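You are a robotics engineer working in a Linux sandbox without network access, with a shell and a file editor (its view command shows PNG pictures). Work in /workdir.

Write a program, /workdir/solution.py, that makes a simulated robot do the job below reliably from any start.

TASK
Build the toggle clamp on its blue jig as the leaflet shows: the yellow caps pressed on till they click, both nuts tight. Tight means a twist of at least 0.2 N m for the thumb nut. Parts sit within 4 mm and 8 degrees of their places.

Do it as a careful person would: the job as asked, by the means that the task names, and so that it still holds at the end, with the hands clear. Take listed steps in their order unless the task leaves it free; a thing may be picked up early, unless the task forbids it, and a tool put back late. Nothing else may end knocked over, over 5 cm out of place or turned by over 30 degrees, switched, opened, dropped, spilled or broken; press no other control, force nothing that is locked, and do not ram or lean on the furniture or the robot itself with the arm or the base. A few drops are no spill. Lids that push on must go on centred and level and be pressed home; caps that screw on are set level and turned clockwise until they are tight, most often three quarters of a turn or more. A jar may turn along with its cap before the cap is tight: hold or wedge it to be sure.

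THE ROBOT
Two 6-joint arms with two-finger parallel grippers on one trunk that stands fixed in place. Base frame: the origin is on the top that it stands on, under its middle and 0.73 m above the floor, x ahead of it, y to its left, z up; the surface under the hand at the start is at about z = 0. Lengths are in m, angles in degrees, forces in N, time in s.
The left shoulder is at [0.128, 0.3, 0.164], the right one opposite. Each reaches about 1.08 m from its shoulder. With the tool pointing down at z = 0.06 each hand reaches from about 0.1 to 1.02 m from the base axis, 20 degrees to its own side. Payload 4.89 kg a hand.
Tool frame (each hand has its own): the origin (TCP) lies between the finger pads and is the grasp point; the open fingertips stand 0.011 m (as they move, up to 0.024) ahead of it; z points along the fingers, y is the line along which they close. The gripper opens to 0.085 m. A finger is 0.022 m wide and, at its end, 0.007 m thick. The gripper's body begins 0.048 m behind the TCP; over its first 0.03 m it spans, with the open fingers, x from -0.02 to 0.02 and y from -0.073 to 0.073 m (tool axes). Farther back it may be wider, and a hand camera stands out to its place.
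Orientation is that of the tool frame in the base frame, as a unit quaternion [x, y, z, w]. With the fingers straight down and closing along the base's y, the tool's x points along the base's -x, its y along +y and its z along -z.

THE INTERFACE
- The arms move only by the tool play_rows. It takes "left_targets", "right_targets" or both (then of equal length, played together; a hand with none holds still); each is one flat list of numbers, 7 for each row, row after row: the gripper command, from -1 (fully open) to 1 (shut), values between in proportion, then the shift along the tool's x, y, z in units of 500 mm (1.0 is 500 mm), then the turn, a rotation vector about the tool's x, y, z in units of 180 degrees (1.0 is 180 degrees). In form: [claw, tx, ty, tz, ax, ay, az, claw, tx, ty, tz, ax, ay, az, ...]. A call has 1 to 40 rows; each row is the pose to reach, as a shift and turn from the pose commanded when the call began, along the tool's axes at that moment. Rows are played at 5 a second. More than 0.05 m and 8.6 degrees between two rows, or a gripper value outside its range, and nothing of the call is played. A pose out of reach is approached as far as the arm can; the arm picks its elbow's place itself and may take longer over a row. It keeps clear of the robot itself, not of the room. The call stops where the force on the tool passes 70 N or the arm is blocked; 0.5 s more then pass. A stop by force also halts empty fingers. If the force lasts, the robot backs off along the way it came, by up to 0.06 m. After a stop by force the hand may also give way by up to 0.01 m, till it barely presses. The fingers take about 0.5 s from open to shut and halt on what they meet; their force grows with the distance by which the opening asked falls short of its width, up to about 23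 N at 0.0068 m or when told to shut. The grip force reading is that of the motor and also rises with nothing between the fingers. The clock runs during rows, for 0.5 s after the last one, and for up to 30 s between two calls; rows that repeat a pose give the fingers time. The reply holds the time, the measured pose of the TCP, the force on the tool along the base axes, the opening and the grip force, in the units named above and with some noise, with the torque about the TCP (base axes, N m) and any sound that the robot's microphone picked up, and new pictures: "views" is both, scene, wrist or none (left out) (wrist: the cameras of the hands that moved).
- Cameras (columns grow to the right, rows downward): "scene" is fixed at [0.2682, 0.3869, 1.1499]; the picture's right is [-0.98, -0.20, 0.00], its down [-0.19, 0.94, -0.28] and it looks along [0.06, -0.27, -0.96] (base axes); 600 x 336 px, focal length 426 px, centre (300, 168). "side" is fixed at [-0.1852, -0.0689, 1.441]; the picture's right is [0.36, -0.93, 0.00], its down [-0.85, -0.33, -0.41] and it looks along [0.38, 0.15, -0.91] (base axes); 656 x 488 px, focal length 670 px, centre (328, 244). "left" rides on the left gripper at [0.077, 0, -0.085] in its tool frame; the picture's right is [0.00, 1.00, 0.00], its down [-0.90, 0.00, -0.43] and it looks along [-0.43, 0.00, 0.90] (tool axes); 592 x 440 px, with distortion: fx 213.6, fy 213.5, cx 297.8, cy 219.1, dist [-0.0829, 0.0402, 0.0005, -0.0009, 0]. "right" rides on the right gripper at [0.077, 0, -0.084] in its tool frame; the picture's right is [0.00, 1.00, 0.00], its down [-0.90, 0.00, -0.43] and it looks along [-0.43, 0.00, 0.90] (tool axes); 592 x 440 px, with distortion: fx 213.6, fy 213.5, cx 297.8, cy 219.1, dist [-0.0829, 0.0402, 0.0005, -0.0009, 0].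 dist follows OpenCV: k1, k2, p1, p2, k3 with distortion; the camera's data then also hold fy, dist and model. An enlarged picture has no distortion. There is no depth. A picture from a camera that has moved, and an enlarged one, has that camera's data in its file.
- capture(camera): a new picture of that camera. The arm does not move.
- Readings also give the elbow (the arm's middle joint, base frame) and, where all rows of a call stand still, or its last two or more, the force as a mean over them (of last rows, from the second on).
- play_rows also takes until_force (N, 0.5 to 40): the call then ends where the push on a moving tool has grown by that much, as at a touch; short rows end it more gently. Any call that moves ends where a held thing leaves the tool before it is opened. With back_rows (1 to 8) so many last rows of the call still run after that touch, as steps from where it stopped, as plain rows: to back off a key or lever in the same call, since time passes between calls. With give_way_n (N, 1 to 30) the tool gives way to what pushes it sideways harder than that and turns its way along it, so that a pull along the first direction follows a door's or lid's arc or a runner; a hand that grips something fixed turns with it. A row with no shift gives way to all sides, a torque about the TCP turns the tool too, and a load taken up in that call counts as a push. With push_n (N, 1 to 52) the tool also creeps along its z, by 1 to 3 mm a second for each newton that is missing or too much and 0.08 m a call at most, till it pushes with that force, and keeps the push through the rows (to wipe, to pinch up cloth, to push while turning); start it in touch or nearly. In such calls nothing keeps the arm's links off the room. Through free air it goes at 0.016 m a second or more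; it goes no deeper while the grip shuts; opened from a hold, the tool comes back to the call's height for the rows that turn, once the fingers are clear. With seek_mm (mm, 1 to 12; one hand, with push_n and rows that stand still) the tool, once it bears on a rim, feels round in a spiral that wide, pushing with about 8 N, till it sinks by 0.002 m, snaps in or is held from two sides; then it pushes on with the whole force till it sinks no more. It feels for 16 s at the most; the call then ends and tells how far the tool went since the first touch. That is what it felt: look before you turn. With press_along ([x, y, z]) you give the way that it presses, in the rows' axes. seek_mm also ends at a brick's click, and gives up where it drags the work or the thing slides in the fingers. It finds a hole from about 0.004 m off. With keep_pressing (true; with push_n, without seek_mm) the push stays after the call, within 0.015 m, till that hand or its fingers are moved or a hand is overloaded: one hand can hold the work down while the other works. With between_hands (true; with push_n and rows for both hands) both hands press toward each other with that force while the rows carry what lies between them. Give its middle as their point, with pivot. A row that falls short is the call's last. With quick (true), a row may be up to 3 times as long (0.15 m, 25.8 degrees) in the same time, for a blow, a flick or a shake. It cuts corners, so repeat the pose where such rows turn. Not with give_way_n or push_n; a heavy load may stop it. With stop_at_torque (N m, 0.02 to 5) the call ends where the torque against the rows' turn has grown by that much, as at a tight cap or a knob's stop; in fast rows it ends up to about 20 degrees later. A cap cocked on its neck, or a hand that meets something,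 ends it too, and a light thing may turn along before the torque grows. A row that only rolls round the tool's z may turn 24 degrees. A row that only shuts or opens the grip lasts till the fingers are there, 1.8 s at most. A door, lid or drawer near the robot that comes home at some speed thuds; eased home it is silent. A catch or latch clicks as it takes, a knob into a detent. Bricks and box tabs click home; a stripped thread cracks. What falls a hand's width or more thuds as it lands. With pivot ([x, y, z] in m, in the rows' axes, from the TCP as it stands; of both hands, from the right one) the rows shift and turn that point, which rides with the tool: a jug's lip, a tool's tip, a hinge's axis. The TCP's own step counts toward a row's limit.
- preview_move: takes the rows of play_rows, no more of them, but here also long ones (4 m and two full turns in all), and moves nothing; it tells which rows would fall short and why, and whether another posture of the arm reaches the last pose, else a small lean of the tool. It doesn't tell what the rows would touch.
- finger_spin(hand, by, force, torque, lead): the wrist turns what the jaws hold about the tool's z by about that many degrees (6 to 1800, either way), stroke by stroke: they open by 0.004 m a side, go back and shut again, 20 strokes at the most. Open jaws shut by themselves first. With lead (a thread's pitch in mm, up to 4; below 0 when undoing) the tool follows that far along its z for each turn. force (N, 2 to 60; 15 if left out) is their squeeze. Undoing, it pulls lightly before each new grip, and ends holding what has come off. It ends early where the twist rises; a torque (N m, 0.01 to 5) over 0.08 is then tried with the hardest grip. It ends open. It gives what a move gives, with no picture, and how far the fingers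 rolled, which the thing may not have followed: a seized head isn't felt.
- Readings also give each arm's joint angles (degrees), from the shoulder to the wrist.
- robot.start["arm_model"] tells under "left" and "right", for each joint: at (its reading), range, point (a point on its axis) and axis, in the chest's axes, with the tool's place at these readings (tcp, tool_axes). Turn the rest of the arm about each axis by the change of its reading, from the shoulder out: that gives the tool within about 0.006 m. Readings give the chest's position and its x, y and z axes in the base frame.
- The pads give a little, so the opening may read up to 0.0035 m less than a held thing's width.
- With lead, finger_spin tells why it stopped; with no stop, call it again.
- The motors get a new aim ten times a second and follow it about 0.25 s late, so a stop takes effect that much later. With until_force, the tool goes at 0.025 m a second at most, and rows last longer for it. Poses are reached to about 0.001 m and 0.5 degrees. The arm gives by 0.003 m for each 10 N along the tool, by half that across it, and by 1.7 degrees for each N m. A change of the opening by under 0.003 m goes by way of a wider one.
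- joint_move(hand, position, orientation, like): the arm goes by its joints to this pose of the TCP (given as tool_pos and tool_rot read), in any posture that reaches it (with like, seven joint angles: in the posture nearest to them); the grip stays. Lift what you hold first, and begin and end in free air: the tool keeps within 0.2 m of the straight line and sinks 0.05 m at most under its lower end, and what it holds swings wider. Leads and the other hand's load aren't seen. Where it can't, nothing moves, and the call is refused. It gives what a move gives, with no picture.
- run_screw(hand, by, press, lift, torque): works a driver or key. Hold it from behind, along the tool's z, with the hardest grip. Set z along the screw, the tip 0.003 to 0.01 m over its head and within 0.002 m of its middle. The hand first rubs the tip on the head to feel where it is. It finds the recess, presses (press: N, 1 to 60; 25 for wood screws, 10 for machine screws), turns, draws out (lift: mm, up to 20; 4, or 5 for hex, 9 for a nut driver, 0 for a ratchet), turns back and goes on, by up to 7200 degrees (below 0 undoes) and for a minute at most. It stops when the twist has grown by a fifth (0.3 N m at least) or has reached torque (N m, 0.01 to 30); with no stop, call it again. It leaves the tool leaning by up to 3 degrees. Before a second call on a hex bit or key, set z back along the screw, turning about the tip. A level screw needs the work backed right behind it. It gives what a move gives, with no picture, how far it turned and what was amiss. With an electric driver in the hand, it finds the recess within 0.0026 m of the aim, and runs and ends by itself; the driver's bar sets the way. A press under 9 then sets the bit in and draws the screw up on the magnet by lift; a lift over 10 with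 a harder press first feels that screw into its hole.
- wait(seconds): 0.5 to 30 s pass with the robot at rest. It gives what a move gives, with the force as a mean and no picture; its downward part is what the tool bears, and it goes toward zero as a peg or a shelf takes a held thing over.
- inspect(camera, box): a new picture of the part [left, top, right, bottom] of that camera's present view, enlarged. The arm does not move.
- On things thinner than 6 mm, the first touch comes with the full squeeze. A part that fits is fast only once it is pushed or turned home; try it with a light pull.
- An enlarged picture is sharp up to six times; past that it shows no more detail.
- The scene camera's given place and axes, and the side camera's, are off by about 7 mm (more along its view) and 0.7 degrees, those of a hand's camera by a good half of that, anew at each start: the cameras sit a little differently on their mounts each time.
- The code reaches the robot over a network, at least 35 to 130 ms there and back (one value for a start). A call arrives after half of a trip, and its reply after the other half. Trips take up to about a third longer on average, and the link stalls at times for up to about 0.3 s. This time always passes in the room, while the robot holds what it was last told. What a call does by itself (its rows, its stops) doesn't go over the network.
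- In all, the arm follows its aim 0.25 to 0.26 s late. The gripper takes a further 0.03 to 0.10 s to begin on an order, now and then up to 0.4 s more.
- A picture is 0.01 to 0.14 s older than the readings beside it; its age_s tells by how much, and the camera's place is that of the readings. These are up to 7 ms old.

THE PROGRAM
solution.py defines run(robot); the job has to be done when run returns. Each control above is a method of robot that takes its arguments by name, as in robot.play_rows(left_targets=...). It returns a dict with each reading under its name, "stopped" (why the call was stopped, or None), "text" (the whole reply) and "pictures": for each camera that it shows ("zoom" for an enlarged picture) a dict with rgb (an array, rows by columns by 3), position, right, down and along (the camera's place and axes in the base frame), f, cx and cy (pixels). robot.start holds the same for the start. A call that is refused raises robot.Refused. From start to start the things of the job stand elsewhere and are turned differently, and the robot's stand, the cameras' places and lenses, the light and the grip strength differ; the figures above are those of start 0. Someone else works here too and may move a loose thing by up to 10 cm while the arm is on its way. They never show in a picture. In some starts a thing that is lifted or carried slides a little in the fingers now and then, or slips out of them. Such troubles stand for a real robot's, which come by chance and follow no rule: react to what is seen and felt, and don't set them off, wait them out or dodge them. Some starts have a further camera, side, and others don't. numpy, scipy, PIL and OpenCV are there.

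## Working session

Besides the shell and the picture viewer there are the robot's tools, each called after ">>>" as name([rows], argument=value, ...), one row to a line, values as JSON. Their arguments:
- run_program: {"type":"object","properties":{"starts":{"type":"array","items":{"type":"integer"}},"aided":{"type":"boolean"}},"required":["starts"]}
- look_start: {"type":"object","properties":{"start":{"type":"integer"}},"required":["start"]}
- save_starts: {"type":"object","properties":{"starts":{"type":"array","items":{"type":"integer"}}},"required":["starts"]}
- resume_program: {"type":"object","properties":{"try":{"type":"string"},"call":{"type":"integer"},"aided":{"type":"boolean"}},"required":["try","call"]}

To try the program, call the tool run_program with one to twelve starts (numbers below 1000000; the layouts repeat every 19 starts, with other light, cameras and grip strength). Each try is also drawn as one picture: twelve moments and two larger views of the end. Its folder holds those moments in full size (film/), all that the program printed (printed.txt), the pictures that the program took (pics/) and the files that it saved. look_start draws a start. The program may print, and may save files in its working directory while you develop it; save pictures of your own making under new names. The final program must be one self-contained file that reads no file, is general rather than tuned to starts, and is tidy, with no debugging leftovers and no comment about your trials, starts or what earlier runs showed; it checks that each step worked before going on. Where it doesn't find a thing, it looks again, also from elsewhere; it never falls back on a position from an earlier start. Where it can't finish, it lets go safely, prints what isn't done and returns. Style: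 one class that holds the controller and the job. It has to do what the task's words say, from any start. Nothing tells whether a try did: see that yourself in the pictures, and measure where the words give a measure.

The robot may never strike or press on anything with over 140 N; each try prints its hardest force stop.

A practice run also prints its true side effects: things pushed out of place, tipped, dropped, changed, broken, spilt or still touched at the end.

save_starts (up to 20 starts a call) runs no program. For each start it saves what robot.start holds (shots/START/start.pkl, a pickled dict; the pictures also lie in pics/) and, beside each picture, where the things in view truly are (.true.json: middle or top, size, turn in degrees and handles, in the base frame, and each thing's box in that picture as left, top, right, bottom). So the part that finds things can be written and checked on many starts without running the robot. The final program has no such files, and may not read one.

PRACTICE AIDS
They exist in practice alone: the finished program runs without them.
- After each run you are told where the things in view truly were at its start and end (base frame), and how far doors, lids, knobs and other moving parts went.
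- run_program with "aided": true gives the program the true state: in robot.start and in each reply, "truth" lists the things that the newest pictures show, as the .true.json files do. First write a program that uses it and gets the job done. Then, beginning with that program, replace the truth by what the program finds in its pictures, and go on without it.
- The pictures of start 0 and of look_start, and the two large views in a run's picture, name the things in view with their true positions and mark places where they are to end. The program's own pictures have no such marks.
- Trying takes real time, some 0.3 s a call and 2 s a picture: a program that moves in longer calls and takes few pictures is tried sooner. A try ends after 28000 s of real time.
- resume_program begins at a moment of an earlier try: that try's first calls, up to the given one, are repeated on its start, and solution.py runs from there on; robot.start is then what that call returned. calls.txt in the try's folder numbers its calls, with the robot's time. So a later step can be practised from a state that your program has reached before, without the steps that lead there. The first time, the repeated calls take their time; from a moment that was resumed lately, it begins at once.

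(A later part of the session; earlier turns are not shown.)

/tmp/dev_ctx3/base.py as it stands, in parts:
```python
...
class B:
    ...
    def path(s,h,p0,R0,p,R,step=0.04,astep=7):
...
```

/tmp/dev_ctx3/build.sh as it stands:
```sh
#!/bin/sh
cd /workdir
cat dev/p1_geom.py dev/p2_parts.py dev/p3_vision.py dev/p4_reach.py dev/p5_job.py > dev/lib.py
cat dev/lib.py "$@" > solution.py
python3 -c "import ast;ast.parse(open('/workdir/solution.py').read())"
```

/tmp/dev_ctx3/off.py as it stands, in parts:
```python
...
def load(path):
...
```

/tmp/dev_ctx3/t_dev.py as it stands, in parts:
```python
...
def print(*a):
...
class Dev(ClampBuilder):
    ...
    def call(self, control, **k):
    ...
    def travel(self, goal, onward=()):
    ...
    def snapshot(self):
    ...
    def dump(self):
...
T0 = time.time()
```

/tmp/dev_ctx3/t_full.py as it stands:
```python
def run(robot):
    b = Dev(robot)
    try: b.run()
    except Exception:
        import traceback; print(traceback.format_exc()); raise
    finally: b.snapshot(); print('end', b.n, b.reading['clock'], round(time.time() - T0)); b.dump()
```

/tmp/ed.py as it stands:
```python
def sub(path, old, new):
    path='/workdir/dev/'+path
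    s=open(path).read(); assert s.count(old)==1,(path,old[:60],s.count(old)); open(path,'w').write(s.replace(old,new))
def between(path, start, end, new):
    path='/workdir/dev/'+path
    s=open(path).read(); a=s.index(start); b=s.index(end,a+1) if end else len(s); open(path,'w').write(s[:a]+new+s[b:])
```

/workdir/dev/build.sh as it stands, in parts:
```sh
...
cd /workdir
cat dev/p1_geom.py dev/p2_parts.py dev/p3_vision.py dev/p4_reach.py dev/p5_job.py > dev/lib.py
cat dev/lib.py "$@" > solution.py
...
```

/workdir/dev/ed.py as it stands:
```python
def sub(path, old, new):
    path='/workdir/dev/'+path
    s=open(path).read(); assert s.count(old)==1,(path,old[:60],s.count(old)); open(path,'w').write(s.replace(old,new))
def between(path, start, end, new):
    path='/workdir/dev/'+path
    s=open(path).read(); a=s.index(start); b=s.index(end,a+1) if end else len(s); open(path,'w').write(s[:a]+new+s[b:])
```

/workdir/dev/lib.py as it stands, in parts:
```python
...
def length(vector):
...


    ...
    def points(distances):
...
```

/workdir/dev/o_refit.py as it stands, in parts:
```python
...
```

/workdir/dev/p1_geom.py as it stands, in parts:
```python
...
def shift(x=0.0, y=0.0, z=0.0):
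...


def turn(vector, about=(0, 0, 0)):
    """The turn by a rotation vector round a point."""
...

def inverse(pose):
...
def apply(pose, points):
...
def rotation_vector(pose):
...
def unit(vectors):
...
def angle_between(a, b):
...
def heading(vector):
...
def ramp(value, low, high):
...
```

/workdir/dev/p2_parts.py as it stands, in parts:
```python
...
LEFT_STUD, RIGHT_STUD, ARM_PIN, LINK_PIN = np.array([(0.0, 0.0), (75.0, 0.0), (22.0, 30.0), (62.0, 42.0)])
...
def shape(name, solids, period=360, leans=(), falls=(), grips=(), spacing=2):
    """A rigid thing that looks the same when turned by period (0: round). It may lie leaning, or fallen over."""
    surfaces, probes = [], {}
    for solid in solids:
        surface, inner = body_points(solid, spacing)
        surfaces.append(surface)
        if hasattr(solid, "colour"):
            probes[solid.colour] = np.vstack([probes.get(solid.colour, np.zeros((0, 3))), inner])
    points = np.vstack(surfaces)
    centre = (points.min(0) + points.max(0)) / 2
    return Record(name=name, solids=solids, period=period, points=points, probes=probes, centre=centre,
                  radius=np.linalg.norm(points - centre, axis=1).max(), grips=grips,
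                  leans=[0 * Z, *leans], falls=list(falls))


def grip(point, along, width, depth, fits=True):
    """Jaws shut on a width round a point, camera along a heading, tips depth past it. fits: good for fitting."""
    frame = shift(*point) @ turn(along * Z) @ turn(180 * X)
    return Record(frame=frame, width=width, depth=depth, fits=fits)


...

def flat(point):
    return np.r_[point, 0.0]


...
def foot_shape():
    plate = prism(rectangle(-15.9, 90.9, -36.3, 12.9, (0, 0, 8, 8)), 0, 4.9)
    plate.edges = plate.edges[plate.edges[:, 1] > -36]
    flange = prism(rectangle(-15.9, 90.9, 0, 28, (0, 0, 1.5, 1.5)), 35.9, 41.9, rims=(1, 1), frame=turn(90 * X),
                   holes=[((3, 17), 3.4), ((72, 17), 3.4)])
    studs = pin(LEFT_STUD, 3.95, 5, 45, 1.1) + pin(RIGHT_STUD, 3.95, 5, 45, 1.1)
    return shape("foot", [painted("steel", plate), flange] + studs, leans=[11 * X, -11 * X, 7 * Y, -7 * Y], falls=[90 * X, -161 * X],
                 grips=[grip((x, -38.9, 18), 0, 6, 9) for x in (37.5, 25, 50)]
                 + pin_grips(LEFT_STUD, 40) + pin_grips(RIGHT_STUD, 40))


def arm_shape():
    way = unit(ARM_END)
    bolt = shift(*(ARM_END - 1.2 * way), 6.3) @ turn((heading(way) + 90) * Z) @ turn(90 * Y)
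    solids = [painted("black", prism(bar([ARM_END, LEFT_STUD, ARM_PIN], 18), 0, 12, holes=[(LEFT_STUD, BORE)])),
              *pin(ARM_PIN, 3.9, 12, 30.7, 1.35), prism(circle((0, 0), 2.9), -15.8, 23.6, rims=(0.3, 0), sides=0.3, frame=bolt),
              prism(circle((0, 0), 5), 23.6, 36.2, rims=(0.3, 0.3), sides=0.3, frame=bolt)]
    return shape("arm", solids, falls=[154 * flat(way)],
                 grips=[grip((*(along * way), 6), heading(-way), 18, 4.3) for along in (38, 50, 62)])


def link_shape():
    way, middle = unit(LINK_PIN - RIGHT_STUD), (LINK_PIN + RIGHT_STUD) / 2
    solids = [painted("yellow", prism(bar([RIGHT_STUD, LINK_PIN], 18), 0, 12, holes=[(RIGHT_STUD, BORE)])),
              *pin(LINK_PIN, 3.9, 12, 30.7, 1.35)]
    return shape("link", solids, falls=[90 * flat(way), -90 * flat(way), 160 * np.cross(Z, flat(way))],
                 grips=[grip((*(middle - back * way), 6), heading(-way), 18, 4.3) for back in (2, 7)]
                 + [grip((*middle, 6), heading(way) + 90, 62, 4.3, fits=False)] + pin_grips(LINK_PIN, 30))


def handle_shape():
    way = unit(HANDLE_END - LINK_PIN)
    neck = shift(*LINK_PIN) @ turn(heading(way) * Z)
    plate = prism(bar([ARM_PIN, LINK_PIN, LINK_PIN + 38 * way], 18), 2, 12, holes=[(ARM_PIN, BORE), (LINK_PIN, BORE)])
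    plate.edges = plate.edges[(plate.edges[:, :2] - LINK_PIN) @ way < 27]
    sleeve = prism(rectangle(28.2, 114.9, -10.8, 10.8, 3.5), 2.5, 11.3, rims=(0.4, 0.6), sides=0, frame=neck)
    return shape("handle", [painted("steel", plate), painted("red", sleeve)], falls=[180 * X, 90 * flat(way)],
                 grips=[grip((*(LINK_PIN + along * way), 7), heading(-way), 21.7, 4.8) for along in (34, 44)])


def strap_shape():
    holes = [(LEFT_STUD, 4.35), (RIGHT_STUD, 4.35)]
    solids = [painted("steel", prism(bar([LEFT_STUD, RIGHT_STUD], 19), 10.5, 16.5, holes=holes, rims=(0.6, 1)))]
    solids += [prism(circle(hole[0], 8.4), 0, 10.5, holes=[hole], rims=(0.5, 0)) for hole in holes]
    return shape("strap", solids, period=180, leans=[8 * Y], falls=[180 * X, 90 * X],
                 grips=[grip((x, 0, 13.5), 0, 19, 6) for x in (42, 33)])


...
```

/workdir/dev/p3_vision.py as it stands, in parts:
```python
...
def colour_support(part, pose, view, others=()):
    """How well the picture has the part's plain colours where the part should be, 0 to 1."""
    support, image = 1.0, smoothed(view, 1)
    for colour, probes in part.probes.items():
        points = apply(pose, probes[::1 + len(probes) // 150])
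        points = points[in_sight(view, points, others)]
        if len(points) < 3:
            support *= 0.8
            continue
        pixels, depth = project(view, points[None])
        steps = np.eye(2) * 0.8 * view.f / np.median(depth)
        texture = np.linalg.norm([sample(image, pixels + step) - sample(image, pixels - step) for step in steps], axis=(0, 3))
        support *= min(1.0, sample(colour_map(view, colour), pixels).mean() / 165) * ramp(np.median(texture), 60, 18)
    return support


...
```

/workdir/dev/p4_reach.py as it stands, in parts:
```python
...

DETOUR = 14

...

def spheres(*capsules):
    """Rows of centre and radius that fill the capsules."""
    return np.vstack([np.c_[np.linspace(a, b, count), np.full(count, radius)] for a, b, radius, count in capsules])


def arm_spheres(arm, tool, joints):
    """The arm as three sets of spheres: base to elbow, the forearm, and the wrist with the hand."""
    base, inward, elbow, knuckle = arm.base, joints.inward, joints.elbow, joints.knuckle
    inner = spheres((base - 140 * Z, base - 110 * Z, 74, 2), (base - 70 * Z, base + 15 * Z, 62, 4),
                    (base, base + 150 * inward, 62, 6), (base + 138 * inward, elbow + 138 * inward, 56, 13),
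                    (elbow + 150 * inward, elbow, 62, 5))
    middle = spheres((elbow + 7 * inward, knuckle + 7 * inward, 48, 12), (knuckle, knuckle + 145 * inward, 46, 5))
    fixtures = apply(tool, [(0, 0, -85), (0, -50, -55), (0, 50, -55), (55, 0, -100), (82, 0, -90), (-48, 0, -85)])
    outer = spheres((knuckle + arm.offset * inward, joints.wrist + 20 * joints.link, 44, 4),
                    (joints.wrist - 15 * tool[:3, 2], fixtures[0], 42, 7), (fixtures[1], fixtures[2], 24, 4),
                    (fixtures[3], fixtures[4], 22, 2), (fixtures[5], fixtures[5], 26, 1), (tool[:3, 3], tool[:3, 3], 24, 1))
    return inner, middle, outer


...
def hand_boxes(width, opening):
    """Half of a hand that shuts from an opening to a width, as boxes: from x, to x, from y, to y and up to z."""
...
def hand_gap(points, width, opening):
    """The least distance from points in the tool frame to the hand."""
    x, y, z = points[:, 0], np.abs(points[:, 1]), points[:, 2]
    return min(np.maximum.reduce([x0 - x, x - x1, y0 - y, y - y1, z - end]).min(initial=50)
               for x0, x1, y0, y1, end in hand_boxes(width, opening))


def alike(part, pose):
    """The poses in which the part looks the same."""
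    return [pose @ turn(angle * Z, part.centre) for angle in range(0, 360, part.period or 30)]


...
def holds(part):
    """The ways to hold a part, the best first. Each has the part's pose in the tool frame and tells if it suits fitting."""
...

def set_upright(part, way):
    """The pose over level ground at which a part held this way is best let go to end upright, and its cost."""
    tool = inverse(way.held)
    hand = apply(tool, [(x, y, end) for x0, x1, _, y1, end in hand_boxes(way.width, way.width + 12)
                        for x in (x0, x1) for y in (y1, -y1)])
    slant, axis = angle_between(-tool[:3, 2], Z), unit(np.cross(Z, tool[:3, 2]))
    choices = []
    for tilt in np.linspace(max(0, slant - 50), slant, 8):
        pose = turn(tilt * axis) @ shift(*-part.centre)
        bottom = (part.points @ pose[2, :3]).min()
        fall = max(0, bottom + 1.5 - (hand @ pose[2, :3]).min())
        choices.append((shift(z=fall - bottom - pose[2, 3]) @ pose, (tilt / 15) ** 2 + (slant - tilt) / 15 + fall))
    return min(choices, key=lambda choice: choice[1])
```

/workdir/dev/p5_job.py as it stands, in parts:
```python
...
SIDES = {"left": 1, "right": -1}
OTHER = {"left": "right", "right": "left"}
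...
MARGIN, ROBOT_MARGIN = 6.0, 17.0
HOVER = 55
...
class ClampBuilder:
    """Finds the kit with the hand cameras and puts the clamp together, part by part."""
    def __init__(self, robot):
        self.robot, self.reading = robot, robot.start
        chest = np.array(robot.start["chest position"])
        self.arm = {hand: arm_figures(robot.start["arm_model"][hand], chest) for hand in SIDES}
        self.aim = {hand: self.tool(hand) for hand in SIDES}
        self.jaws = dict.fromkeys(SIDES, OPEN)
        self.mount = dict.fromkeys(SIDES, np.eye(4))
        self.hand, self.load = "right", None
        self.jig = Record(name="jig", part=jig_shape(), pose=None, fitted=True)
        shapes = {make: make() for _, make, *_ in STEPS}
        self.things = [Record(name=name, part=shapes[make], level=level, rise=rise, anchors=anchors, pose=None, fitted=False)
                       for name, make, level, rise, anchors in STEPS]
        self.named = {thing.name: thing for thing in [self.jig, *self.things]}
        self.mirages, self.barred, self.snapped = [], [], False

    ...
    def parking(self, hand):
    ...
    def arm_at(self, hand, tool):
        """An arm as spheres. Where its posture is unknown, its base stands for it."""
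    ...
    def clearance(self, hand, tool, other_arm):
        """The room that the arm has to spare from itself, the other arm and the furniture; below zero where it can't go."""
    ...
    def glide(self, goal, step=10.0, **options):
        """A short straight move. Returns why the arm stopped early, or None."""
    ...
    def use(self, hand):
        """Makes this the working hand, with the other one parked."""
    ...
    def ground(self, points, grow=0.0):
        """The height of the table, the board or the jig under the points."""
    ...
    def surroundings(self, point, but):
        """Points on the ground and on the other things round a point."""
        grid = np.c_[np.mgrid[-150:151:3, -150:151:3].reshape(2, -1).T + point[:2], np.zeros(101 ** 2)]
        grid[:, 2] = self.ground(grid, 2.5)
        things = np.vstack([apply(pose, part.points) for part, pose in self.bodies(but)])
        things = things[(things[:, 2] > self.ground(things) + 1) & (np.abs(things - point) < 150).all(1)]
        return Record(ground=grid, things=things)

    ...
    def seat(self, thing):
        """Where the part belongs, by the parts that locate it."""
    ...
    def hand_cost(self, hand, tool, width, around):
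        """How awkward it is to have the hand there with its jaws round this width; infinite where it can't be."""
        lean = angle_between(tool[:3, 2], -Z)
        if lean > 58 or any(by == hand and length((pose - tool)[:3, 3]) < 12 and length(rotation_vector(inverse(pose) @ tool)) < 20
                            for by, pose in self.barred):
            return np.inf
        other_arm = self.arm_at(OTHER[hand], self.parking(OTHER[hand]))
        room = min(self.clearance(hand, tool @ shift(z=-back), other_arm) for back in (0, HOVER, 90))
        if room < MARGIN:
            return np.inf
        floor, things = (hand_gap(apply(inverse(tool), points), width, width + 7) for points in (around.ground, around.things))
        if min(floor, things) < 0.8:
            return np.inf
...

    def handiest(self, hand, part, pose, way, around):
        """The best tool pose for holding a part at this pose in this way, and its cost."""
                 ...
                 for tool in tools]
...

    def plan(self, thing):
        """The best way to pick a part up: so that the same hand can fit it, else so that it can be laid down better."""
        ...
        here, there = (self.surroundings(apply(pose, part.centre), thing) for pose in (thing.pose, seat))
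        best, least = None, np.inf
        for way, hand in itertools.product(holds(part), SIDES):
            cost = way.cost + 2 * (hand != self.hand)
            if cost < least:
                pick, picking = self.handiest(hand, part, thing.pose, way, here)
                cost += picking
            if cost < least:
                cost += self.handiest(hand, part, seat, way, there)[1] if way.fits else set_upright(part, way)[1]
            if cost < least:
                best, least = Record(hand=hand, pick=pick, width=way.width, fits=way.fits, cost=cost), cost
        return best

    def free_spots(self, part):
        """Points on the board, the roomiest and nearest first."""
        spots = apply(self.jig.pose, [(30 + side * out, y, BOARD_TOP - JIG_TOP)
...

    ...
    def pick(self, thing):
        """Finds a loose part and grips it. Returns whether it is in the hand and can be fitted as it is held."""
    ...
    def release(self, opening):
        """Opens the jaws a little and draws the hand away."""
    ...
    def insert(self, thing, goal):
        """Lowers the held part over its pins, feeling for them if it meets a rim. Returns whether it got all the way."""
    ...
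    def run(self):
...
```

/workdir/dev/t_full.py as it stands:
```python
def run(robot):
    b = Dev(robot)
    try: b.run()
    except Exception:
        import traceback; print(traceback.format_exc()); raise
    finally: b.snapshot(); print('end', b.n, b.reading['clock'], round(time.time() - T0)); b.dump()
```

```bash
cd /workdir/dev; export OMP_NUM_THREADS=1; python3 - <<'E'
from ed import *
sub('p3_vision.py','ramp(np.median(texture), 60, 18)','ramp(np.median(texture), 66, 24)')
between('p2_parts.py','def grip(','def flat(','''def grip(point, along, width, depth, fits=True, roll=0):
    """Jaws shut on a width round a point, camera along a heading, tips depth past it. fits: good for fitting."""
    frame = shift(*point) @ turn(along * Z) @ turn((180 + roll) * X)
    return Record(frame=frame, width=width, depth=depth, fits=fits)


def pin_grips(centre, top):
    """Grips from all sides on a round pin, which serve to move a part out of a tight spot."""
    return [grip((*centre, top - 6), along, 7.8, 6, fits=False) for along in range(0, 180, 30)]


def face_grip(point, thickness):
    """A grip on the upper and lower face, which serves to turn a part that lies on its side."""
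    return grip(point, 0, thickness, 6, fits=False, roll=90)


''')
s=open('p2_parts.py').read()
def rep(a,b):
    global s
    assert s.count(a)==1,a; s=s.replace(a,b)
rep('''leans=[11 * X, -11 * X, 7 * Y, -7 * Y], falls=[90 * X, -161 * X],
                 grips=[grip((x, -38.9, 18), 0, 6, 9) for x in (37.5, 25, 50)]
''','''leans=[11 * X, -11 * X, 7 * Y, -7 * Y],
                 falls=[90 * X, 157 * X, -103 * X, 90 * Y, -90 * Y],
                 grips=[grip((x, -38.9, 18), 0, 6, 9) for x in (37.5, 25, 50)]
                 + [grip((x, -38.9, 18), 0, 6, 9, fits=False) for x in (-6, 81)] + [face_grip((37.5, 4, 2.5), 5)]
                 + [grip((37.5, -14.5, 4), 0, 54.8, 6, fits=False)]
''')
rep('''falls=[154 * flat(way)],
                 grips=[grip((*(along * way), 6), heading(-way), 18, 4.3) for along in (38, 50, 62)])''',
'''falls=[(139, -73, 0), (3, -171, 0), (-98, 43, 0), (82, -39, 0)],
                 grips=[grip((*(along * way), 6), heading(-way), 18, 4.3) for along in (38, 50, 62)]
                 + [face_grip((*(45 * way), 6), 12)] + pin_grips(ARM_PIN, 30))''')
rep('160 * np.cross(Z, flat(way))]','(156, 33, 0)]')
rep('''4.3, fits=False)] + pin_grips(LINK_PIN, 30))''','''4.3, fits=False), face_grip((*(middle - 8 * way), 6), 12)]
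                 + pin_grips(LINK_PIN, 30))''')
rep('''falls=[180 * X, 90 * flat(way)],
                 grips=[grip((*(LINK_PIN + along * way), 7), heading(-way), 21.7, 4.8) for along in (34, 44)])''',
'''falls=[180 * X, (67, 60, 0), (-72, -52, 0)],
                 grips=[grip((*(LINK_PIN + along * way), 7), heading(-way), 21.7, 4.8) for along in (34, 44)]
                 + [face_grip((*(LINK_PIN + 40 * way), 7), 8.8)])''')
rep('''falls=[180 * X, 90 * X],
                 grips=[grip((x, 0, 13.5), 0, 19, 6) for x in (42, 33)])''','''falls=[180 * X, 87 * X],
                 grips=[grip((x, 0, 13.5), 0, 19, 6) for x in (42, 33)]
                 + [face_grip((37.5, 0, 13.5), 6), grip((37.5, 0, 12), 0, 19, 0, fits=False)])''')
open('p2_parts.py','w').write(s)
between('p4_reach.py','def set_upright',None,'''def set_upright(part, way):
    """The pose over level ground at which a part held this way is best let go to end upright, and its cost."""
    tool = inverse(way.held)
    hand = apply(tool, [(x, y, end) for x0, x1, _, y1, end in hand_boxes(way.width, way.width + 12)
                        for x in (x0, x1) for y in (y1, -y1)])
    slant, axis = angle_between(-tool[:3, 2], Z), unit(np.cross(Z, tool[:3, 2]))
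    choices = []
    for tilt in np.linspace(max(0, slant - MOST_LEAN + 1), slant, 12):
        pose = turn(tilt * axis) @ shift(*-part.centre)
        bottom = (part.points @ pose[2, :3]).min()
        fall = max(0, bottom + 1.5 - (hand @ pose[2, :3]).min())
        choices.append((shift(z=fall - bottom - pose[2, 3]) @ pose, (tilt / 15) ** 2 + (slant - tilt) / 15 + fall / 2))
    return min(choices, key=lambda choice: choice[1])
''')
sub('p4_reach.py','DETOUR = 14','DETOUR, MOST_LEAN = 14, 68')
sub('p5_job.py','if lean > 58 or','if lean > MOST_LEAN or')
sub('p5_job.py','''            if cost < least:
                best, least''','''            if cost < least and hand_gap(apply(way.held, part.points), way.width + 2, way.width + 7) > 0:
                best, least''')
E
./build.sh; cat > o_right.py <<'E'
from off import *
import multiprocessing as mp
def one(k):
    s=1; J=pickle.load(open(f'../tmp/stock{s}.pkl','rb'))[1]; b=ClampBuilder(Record(start=pickle.load(open(f'../shots/{s}/start.pkl','rb')))); b.jig.pose=J; out=[]
    for t in b.things[:k]: t.pose=b.seat(t); t.fitted=True
    t=b.things[k]
    for tilt in t.part.falls:
        p=shift(400,-200,0)@turn(35*Z)@turn(tilt)@shift(*-t.part.centre); p=shift(z=10-apply(p,t.part.points)[:,2].min())@p; t.pose=p
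        t0=time.time(); pl=b.plan(t)
        if pl:
            way=Record(held=inverse(pl.pick)@p,width=pl.width); q,c=set_upright(t.part,way)
            out.append(f"{t.name} {np.round(tilt)} {pl.hand} {pl.fits} c{pl.cost:.0f} w{pl.width} lean {angle_between(pl.pick[:3,2],-Z):.0f} roll {np.degrees(np.arcsin(pl.pick[2,1])):.0f} -> tilt {rotation_vector(q)} lean {angle_between((q@inverse(way.held))[:3,2],-Z):.0f} fall {apply(q,t.part.points)[:,2].min():.1f} {time.time()-t0:.1f}s")
        else: out.append(f'{t.name} {np.round(tilt)} None {time.time()-t0:.1f}s')
    return '\n'.join(out)
with mp.Pool(2) as p:
    for o in p.imap(one,(0,1,2,3,4,6,7)): print(o,flush=True)
E
python3 o_right.py
```

```text
foot [90.  0.  0.] right False c24 w7.8 lean 30 roll -0 -> tilt [ 5.45 -0.    0.  ] lean 55 fall 0.0 14.0s
foot [157.   0.   0.] right False c38 w7.8 lean 56 roll 11 -> tilt [32.91 19.    0.  ] lean 67 fall 0.0 40.3s
foot [-103.   -0.   -0.] right False c37 w7.8 lean 43 roll 0 -> tilt [-5.45  0.    0.  ] lean 55 fall -0.0 21.0s
foot [ 0. 90.  0.] right True c21 w6 lean 60 roll 0 -> tilt [0.   8.18 0.  ] lean 22 fall 0.0 9.7s
foot [ -0. -90.  -0.] right False c24 w7.8 lean 15 roll 0 -> tilt [  0.   -14.09   0.  ] lean 61 fall -0.0 17.9s
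arm [139 -73   0] right False c48 w18 lean 44 roll -22 -> tilt [44.63 51.3   0.  ] lean 67 fall 0.0 23.2s
arm [   3 -171    0] right False c43 w18 lean 39 roll -6 -> tilt [-44.63 -51.3    0.  ] lean 67 fall 0.0 20.4s
arm [-98  43   0] right False c30 w12 lean 29 roll 17 -> tilt [-35.18  -0.     0.  ] lean 55 fall 1.0 11.4s
arm [ 82 -39   0] right False c25 w7.8 lean 46 roll -5 -> tilt [ 7.09 -4.09  0.  ] lean 37 fall -0.0 7.8s
link [-27.  86.   0.] right False c27 w62 lean 15 roll -0 -> tilt [-9.57 30.92  0.  ] lean 43 fall 3.3 8.7s
link [ 27. -86.  -0.] right False c26 w62 lean 15 roll 0 -> tilt [  7.77 -25.1    0.  ] lean 49 fall 3.2 7.9s
link [156  33   0] right False c38 w18 lean 40 roll -2 -> tilt [56.45 17.47  0.  ] lean 61 fall 0.0 20.8s
handle [180.   0.   0.] right False c55 w21.7 lean 45 roll -0 -> tilt [-45.47  50.56   0.  ] lean 67 fall 0.0 4.5s
handle [67 60  0] right False c30 w8.8 lean 18 roll -0 -> tilt [20.64 35.74  0.  ] lean 49 fall 2.2 2.3s
handle [-72 -52   0] right False c29 w8.8 lean 24 roll -1 -> tilt [-17.59 -30.47   0.  ] lean 55 fall 0.8 3.1s
left cap [90.  0.  0.] right False c24 w16 lean 15 roll 0 -> tilt [20.18 -0.    0.  ] lean 55 fall 5.0 4.6s
left cap [180.   0.   0.] right False c62 w16 lean 45 roll -0 -> tilt [69.44 40.09  0.  ] lean 55 fall 10.2 11.9s
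left cap [45.  0.  0.] right True c11 w16 lean 45 roll -0 -> tilt [-0.  0.  0.] lean 0 fall -0.0 3.6s
strap [180.   0.   0.] right False c57 w19 lean 45 roll -0 -> tilt [ -0.   -74.09   0.  ] lean 61 fall 7.4 13.8s
strap [87.  0.  0.] right False c32 w6 lean 3 roll -3 -> tilt [47.36 -0.    0.  ] lean 43 fall 4.6 6.1s
left nut [25.  0.  0.] right True c4 w26 lean 25 roll 0 -> tilt [-0.  0.  0.] lean 0 fall -0.0 0.5s
left nut [50.  0.  0.] right True c7 w26 lean 50 roll -0 -> tilt [-0.  0.  0.] lean 0 fall -0.0 0.4s
left nut [90.  0.  0.] right False c22 w26 lean 45 roll -0 -> tilt [16.36 -0.    0.  ] lean 29 fall 0.7 7.3s
left nut [180.   0.   0.] right False c71 w26 lean 45 roll -0 -> tilt [ 79.99 -46.18   0.  ] lean 43 fall 2.2 15.0s
```

```bash
cd /workdir/dev; export OMP_NUM_THREADS=1; python3 - <<'E'
from ed import *
between('p5_job.py','        lean = angle_between(tool[:3, 2], -Z)\n','    def handiest','''        lean = np.degrees(np.arccos(min(1.0, -tool[2, 2])))
        if lean > MOST_LEAN or any(by == hand and length((pose - tool)[:3, 3]) < 12
                                   and length(rotation_vector(inverse(pose) @ tool)) < 20 for by, pose in self.barred):
            return np.inf
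        floor, things = (hand_gap(apply(inverse(tool), points), width, width + 7) for points in (around.ground, around.things))
        if min(floor, things) < 0.8:
            return np.inf
        room = np.inf
        for back in (0, HOVER, 90):
            room = min(room, self.clearance(hand, tool @ shift(z=-back), self.parked[OTHER[hand]]))
            if room < MARGIN:
                return np.inf
        return lean / 10 + max(0, 30 - room) ** 2 / 50 + max(0, 5 - things)

''')
sub('p5_job.py','''        self.mirages, self.barred''','''        self.parked = {hand: self.arm_at(hand, self.parking(hand)) for hand in SIDES}
        self.mirages, self.barred''')
sub('p5_job.py','''        self.hand, self.load = "right", None
''','''        self.hand, self.load = "right", None
''')
between('p5_job.py','        grid = np.c_[np.mgrid[-150','        things = np.vstack','''        grid = np.vstack([np.mgrid[-40:41:2.5, -40:41:2.5].reshape(2, -1).T, np.mgrid[-150:151:9, -150:151:9].reshape(2, -1).T])
        grid = np.c_[grid + point[:2], np.zeros(len(grid))]
        grid[:, 2] = self.ground(grid, 2.5)
''')
between('p4_reach.py','    x, y, z = points[:, 0], np.abs','\n\ndef alike','''    x, y, z = points[points[:, 2] < 30].T
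    y = np.abs(y)
    return min(functools.reduce(np.maximum, (x0 - x, x - x1, y0 - y, y - y1, z - end)).min(initial=6)
               for x0, x1, y0, y1, end in hand_boxes(width, opening))
''')
sub('p4_reach.py','"""The least distance from points in the tool frame to the hand."""','"""The least distance from points in the tool frame to the hand, 6 at the most."""')
between('p4_reach.py','def spheres','\n\ndef arm_spheres','''def spheres(*capsules):
    """Rows of centre and radius that fill the capsules."""
    counts = [capsule[3] for capsule in capsules]
    starts, ends = (np.repeat([(*capsule[end], capsule[2]) for capsule in capsules], counts, axis=0) for end in (0, 1))
    return starts + (ends - starts) * np.array([[index / max(1, count - 1)] for count in counts for index in range(count)])
''')
between('p5_job.py','        best, least = None, np.inf\n','    def free_spots','''        best, least = None, np.inf
        for way in holds(part):
            if way.cost >= least or part.period and (thing.pose[2, :3] @ way.held[2, :3]) > 0:
                continue
            for hand in SIDES:
                pick, cost = self.handiest(hand, part, thing.pose, way, here)
                cost += way.cost + 2 * (hand != self.hand)
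                if cost < least:
                    cost += self.handiest(hand, part, seat, way, there)[1] if way.fits else set_upright(part, way)[1]
                if cost < least and hand_gap(apply(way.held, part.points), way.width + 2, way.width + 7) > 0:
                    best, least = Record(hand=hand, pick=pick, width=way.width, fits=way.fits, cost=cost), cost
        return best

''')
sub('p4_reach.py','''        bottom = (part.points @ pose[2, :3]).min()''','''        bottom = (part.points @ pose[2, :3]).min()''')
sub('p4_reach.py','''def alike(part, pose):
    """The poses in which the part looks the same."""
    return [pose @ turn(angle * Z, part.centre) for angle in range(0, 360, part.period or 30)]
''','''def alike(part, pose):
    """The poses in which the part looks the same."""
    return pose @ part.symmetries
''')
sub('p2_parts.py','''leans=[0 * Z, *leans], falls=list(falls))''','''leans=[0 * Z, *leans], falls=list(falls),
                  symmetries=np.array([turn(angle * Z, centre) for angle in range(0, 360, period or 30)]))''')
E
./build.sh; cat > /tmp/prof.py <<'E'
import sys; sys.path.insert(0,'/workdir/dev')
from off import *
import cProfile,pstats
s=1; J=pickle.load(open(f'../tmp/stock{s}.pkl','rb'))[1]; b=ClampBuilder(Record(start=pickle.load(open(f'../shots/{s}/start.pkl','rb')))); b.jig.pose=J
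def go():
  for k,t in enumerate(b.things[:8]):
    if k in (0,2,4,7):
        p=shift(400,-200,0)@turn(35*Z)@turn(t.part.falls[k==7 and 2])@shift(*-t.part.centre); t.pose=shift(z=10-apply(p,t.part.points)[:,2].min())@p
        t0=time.time(); pl=b.plan(t); print(t.name,pl.cost,time.time()-t0)
    t.pose=b.seat(t); t.fitted=True
cProfile.run('go()','/tmp/p.out')
pstats.Stats('/tmp/p.out').sort_stats('cumtime').print_stats('lib.py',14)
E
python3 /tmp/prof.py | cut -c1-120 | grep -v '^$'
```

```text
foot 24.043595041322313 6.313083648681641
link 26.924171179434612 2.2157437801361084
left cap 24.090944662563594 1.0254616737365723
left nut 22.22901159335832 1.1741304397583008
Mon Dec 21 21:00:17 2026    /tmp/p.out
         3583963 function calls in 10.732 seconds
   Ordered by: cumulative time
   List reduced from 138 to 82 due to restriction <'lib.py'>
   List reduced from 82 to 14 due to restriction <14>
   ncalls  tottime  percall  cumtime  percall filename:lineno(function)
        4    0.090    0.022   10.728    2.682 /workdir/dev/lib.py:1192(plan)
     9966    0.248    0.000    8.529    0.001 /workdir/dev/lib.py:1185(handiest)
    17578    0.189    0.000    7.662    0.000 /workdir/dev/lib.py:1169(hand_cost)
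     5357    0.252    0.000    5.046    0.001 /workdir/dev/lib.py:881(clearance)
    16464    0.043    0.000    2.349    0.000 /workdir/dev/lib.py:1175(<genexpr>)
     5357    0.567    0.000    2.072    0.000 /workdir/dev/lib.py:637(posture)
    11008    0.419    0.000    1.818    0.000 /workdir/dev/lib.py:721(hand_gap)
     4752    0.241    0.000    1.522    0.000 /workdir/dev/lib.py:668(arm_spheres)
    66048    0.740    0.000    1.274    0.000 /workdir/dev/lib.py:725(<genexpr>)
    14256    0.303    0.000    1.192    0.000 /workdir/dev/lib.py:661(spheres)
        4    0.228    0.057    1.173    0.293 /workdir/dev/lib.py:743(holds)
    32756    0.767    0.000    0.918    0.000 /workdir/dev/lib.py:23(turn)
      568    0.251    0.000    0.879    0.002 /workdir/dev/lib.py:755(set_upright)
```

```bash
cd /workdir/dev; cat > t_torque.py <<'E'
def run(robot):
    b = Dev(robot)
    def nuts():
        r = robot.inspect(camera='right', box=[100, 100, 500, 400]); T = r['truth']; T = T['things'] if isinstance(T, dict) else T
        return [(t.get('centre'), t.get('yaw')) for t in T if 'nut' in t['name']]
    try:
        b.run()
        for t in b.things[-2:]:
            if not t.fitted: continue
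            b.use('right'); seat = b.seat(t); way = holds(t.part)[0]
            tool, cost = b.handiest('right', t.part, t.pose, way, b.surroundings(seat[:3, 3], t))
            b.jaws['right'] = 38; b.travel(shift(z=50) @ tool); before = nuts(); b.glide(tool, 5)
            r = b.call('finger_spin', hand='right', by=90, lead=1.25, torque=0.24); b.aim['right'] = b.tool()
            b.release(38); print('RETIGHTEN', t.name, r.get('fingers rolled'), r['stopped'], before, nuts())
    except Exception:
        import traceback; print(traceback.format_exc()); raise
    finally: b.snapshot(); print('end', b.n, b.reading['clock'], round(time.time() - T0), 'cpu', round(time.process_time())); b.dump()
E
sed -i "s/round(time.time() - T0)); b.dump/round(time.time() - T0), 'cpu', round(time.process_time())); b.dump/" t_full.py
./build.sh dev/t_dev.py dev/t_torque.py
```

```text
(no output)
```

>>> run_program(starts=[0,11,12,16], aided=true)

```text
start 0: the program ran to its end; ended at 977 s after 554 calls; force stops 0; side effects: none; picture: runs/019_start0/film.png
truly, at the start (base frame, m): clamp foot middle [0.297, 0.333, 0.032], turned -127.0 degrees; clamp arm middle [0.548, 0.133, 0.023], turned 4.0 degrees; short link middle [0.186, 0.391, 0.015], turned -58.0 degrees; clamp handle middle [0.425, -0.276, 0.017], turned 178.0 degrees; cover strap middle [0.553, 0.015, 0.014], turned -134.0 degrees; pivot cap middle [0.22, 0.167, 0.016], turned -20.0 degrees; pivot cap middle [0.169, 0.097, 0.006], turned 34.0 degrees; thumb nut middle [0.235, -0.194, 0.017], turned -79.0 degrees; thumb nut middle [0.42, -0.169, 0.017], turned 70.0 degrees; toggle clamp leaflet middle [0.649, 0.43, 0.133], turned -91.0 degrees; clamp jig middle [0.35, 0.07, 0.025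], turned -90.0 degrees; toggle clamp kit board middle [0.373, 0.07, 0.006], turned -90.0 degrees
truly, at the end (base frame, m): clamp foot middle [0.299, 0.062, 0.047], turned -90.0 degrees; clamp arm middle [0.35, 0.136, 0.045], turned -90.0 degrees; short link middle [0.335, 0.031, 0.045], turned -90.0 degrees; clamp handle middle [0.389, 0.016, 0.047], turned -89.0 degrees; cover strap middle [0.444, 0.045, 0.035], turned -122.0 degrees; pivot cap middle [0.343, 0.077, 0.059], turned -31.0 degrees; pivot cap middle [0.356, 0.038, 0.059], turned 32.0 degrees; thumb nut middle [0.235, -0.194, 0.017], turned -79.0 degrees; thumb nut middle [0.42, -0.169, 0.017], turned 70.0 degrees

start 11: the program ran to its end; ended at 1026 s after 424 calls; force stops 0; side effects: none; picture: runs/019_start11/film.png
truly, at the start (base frame, m): clamp foot middle [0.184, 0.316, 0.029], turned 7.0 degrees; clamp arm middle [0.428, 0.338, 0.025], turned 53.0 degrees; short link middle [0.183, 0.124, 0.009], turned 88.0 degrees; clamp handle middle [0.455, -0.258, 0.018], turned 15.0 degrees; cover strap middle [0.257, -0.339, 0.018], turned -40.0 degrees; pivot cap middle [0.532, -0.06, 0.016], turned 126.0 degrees; pivot cap middle [0.181, -0.007, 0.006], turned 165.0 degrees; thumb nut middle [0.496, -0.117, 0.017], turned -70.0 degrees; thumb nut middle [0.205, -0.223, 0.012], turned -144.0 degrees; toggle clamp leaflet middle [0.647, 0.259, 0.133], turned -90.0 degrees; clamp jig middle [0.351, -0.03, 0.025], turned -90.0 degrees; toggle clamp kit board middle [0.373, -0.03, 0.006], turned -90.0 degrees
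truly, at the end (base frame, m): clamp foot middle [0.298, -0.038, 0.047], turned -90.0 degrees; clamp arm middle [0.35, 0.037, 0.045], turned -90.0 degrees; short link middle [0.334, -0.069, 0.045], turned -90.0 degrees; clamp handle middle [0.387, -0.084, 0.047], turned -90.0 degrees; cover strap middle [0.313, -0.038, 0.05], turned -90.0 degrees; pivot cap middle [0.343, -0.022, 0.059], turned 125.0 degrees; pivot cap middle [0.355, -0.062, 0.059], turned 160.0 degrees; thumb nut middle [0.313, 0.0, 0.066], turned -96.0 degrees; thumb nut middle [0.313, -0.075, 0.066], turned 151.0 degrees; clamp jig middle [0.35, -0.03, 0.025], turned -90.0 degrees; toggle clamp kit board middle [0.373, -0.03, 0.006], turned -90.0 degrees

start 12: the program ran to its end; ended at 943 s after 358 calls; force stops 0; side effects: none; picture: runs/019_start12/film.png
truly, at the start (base frame, m): clamp foot middle [0.286, 0.189, 0.032], turned -51.0 degrees; clamp arm middle [0.417, 0.209, 0.025], turned -87.0 degrees; short link middle [0.18, 0.177, 0.015], turned 51.0 degrees; clamp handle middle [0.519, -0.428, 0.017], turned 41.0 degrees; cover strap middle [0.319, -0.406, 0.018], turned -59.0 degrees; pivot cap middle [0.155, -0.135, 0.006], turned 28.0 degrees; pivot cap middle [0.195, -0.37, 0.008], turned 91.0 degrees; thumb nut middle [0.372, -0.282, 0.017], turned -60.0 degrees; thumb nut middle [0.199, -0.311, 0.007], turned 175.0 degrees; clamp jig middle [0.351, -0.08, 0.025], turned -90.0 degrees; toggle clamp kit board middle [0.373, -0.08, 0.006], turned -90.0 degrees
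truly, at the end (base frame, m): clamp foot middle [0.298, -0.087, 0.047], turned -90.0 degrees; clamp arm middle [0.35, -0.013, 0.045], turned -90.0 degrees; short link middle [0.334, -0.118, 0.045], turned -90.0 degrees; clamp handle middle [0.387, -0.134, 0.047], turned -90.0 degrees; cover strap middle [0.313, -0.088, 0.05], turned 90.0 degrees; pivot cap middle [0.343, -0.072, 0.059], turned 38.0 degrees; pivot cap middle [0.354, -0.112, 0.059], turned 175.0 degrees; thumb nut middle [0.313, -0.125, 0.066], turned -87.0 degrees; thumb nut middle [0.313, -0.05, 0.066], turned 121.0 degrees; clamp jig middle [0.351, -0.08, 0.025], turned -90.0 degrees; toggle clamp kit board middle [0.373, -0.08, 0.006], turned -90.0 degrees

start 16: the program ran to its end; ended at 1758 s after 444 calls; force stops 0; side effects: none; picture: runs/019_start16/film.png
truly, at the start (base frame, m): clamp foot middle [0.215, 0.349, 0.032], turned 13.0 degrees; clamp arm middle [0.424, 0.347, 0.025], turned -96.0 degrees; short link middle [0.334, 0.361, 0.023], turned -6.0 degrees; clamp handle middle [0.481, -0.382, 0.017], turned 139.0 degrees; cover strap middle [0.293, -0.395, 0.014], turned -139.0 degrees; pivot cap middle [0.082, -0.175, 0.006], turned 66.0 degrees; pivot cap middle [0.579, -0.057, 0.006], turned 44.0 degrees; thumb nut middle [0.203, -0.336, 0.009], turned 38.0 degrees; thumb nut middle [0.184, -0.262, 0.007], turned -54.0 degrees; toggle clamp leaflet middle [0.645, 0.31, 0.133], turned -90.0 degrees; toggle clamp kit board middle [0.373, -0.03, 0.006], turned -90.0 degrees; clamp jig middle [0.35, -0.03, 0.025], turned -90.0 degrees
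truly, at the end (base frame, m): clamp foot middle [0.299, -0.037, 0.047], turned -91.0 degrees; clamp arm middle [0.35, 0.037, 0.045], turned -90.0 degrees; short link middle [0.334, -0.069, 0.045], turned -91.0 degrees; clamp handle middle [0.387, -0.085, 0.047], turned -91.0 degrees; cover strap middle [0.313, -0.038, 0.05], turned 89.0 degrees; pivot cap middle [0.355, -0.062, 0.059], turned 50.0 degrees; pivot cap middle [0.344, -0.022, 0.059], turned 43.0 degrees; thumb nut middle [0.314, 0.0, 0.066], turned 62.0 degrees; thumb nut middle [0.313, -0.075, 0.066], turned -84.0 degrees; clamp jig middle [0.351, -0.03, 0.025], turned -90.0 degrees; toggle clamp kit board middle [0.373, -0.03, 0.006], turned -90.0 degrees
```

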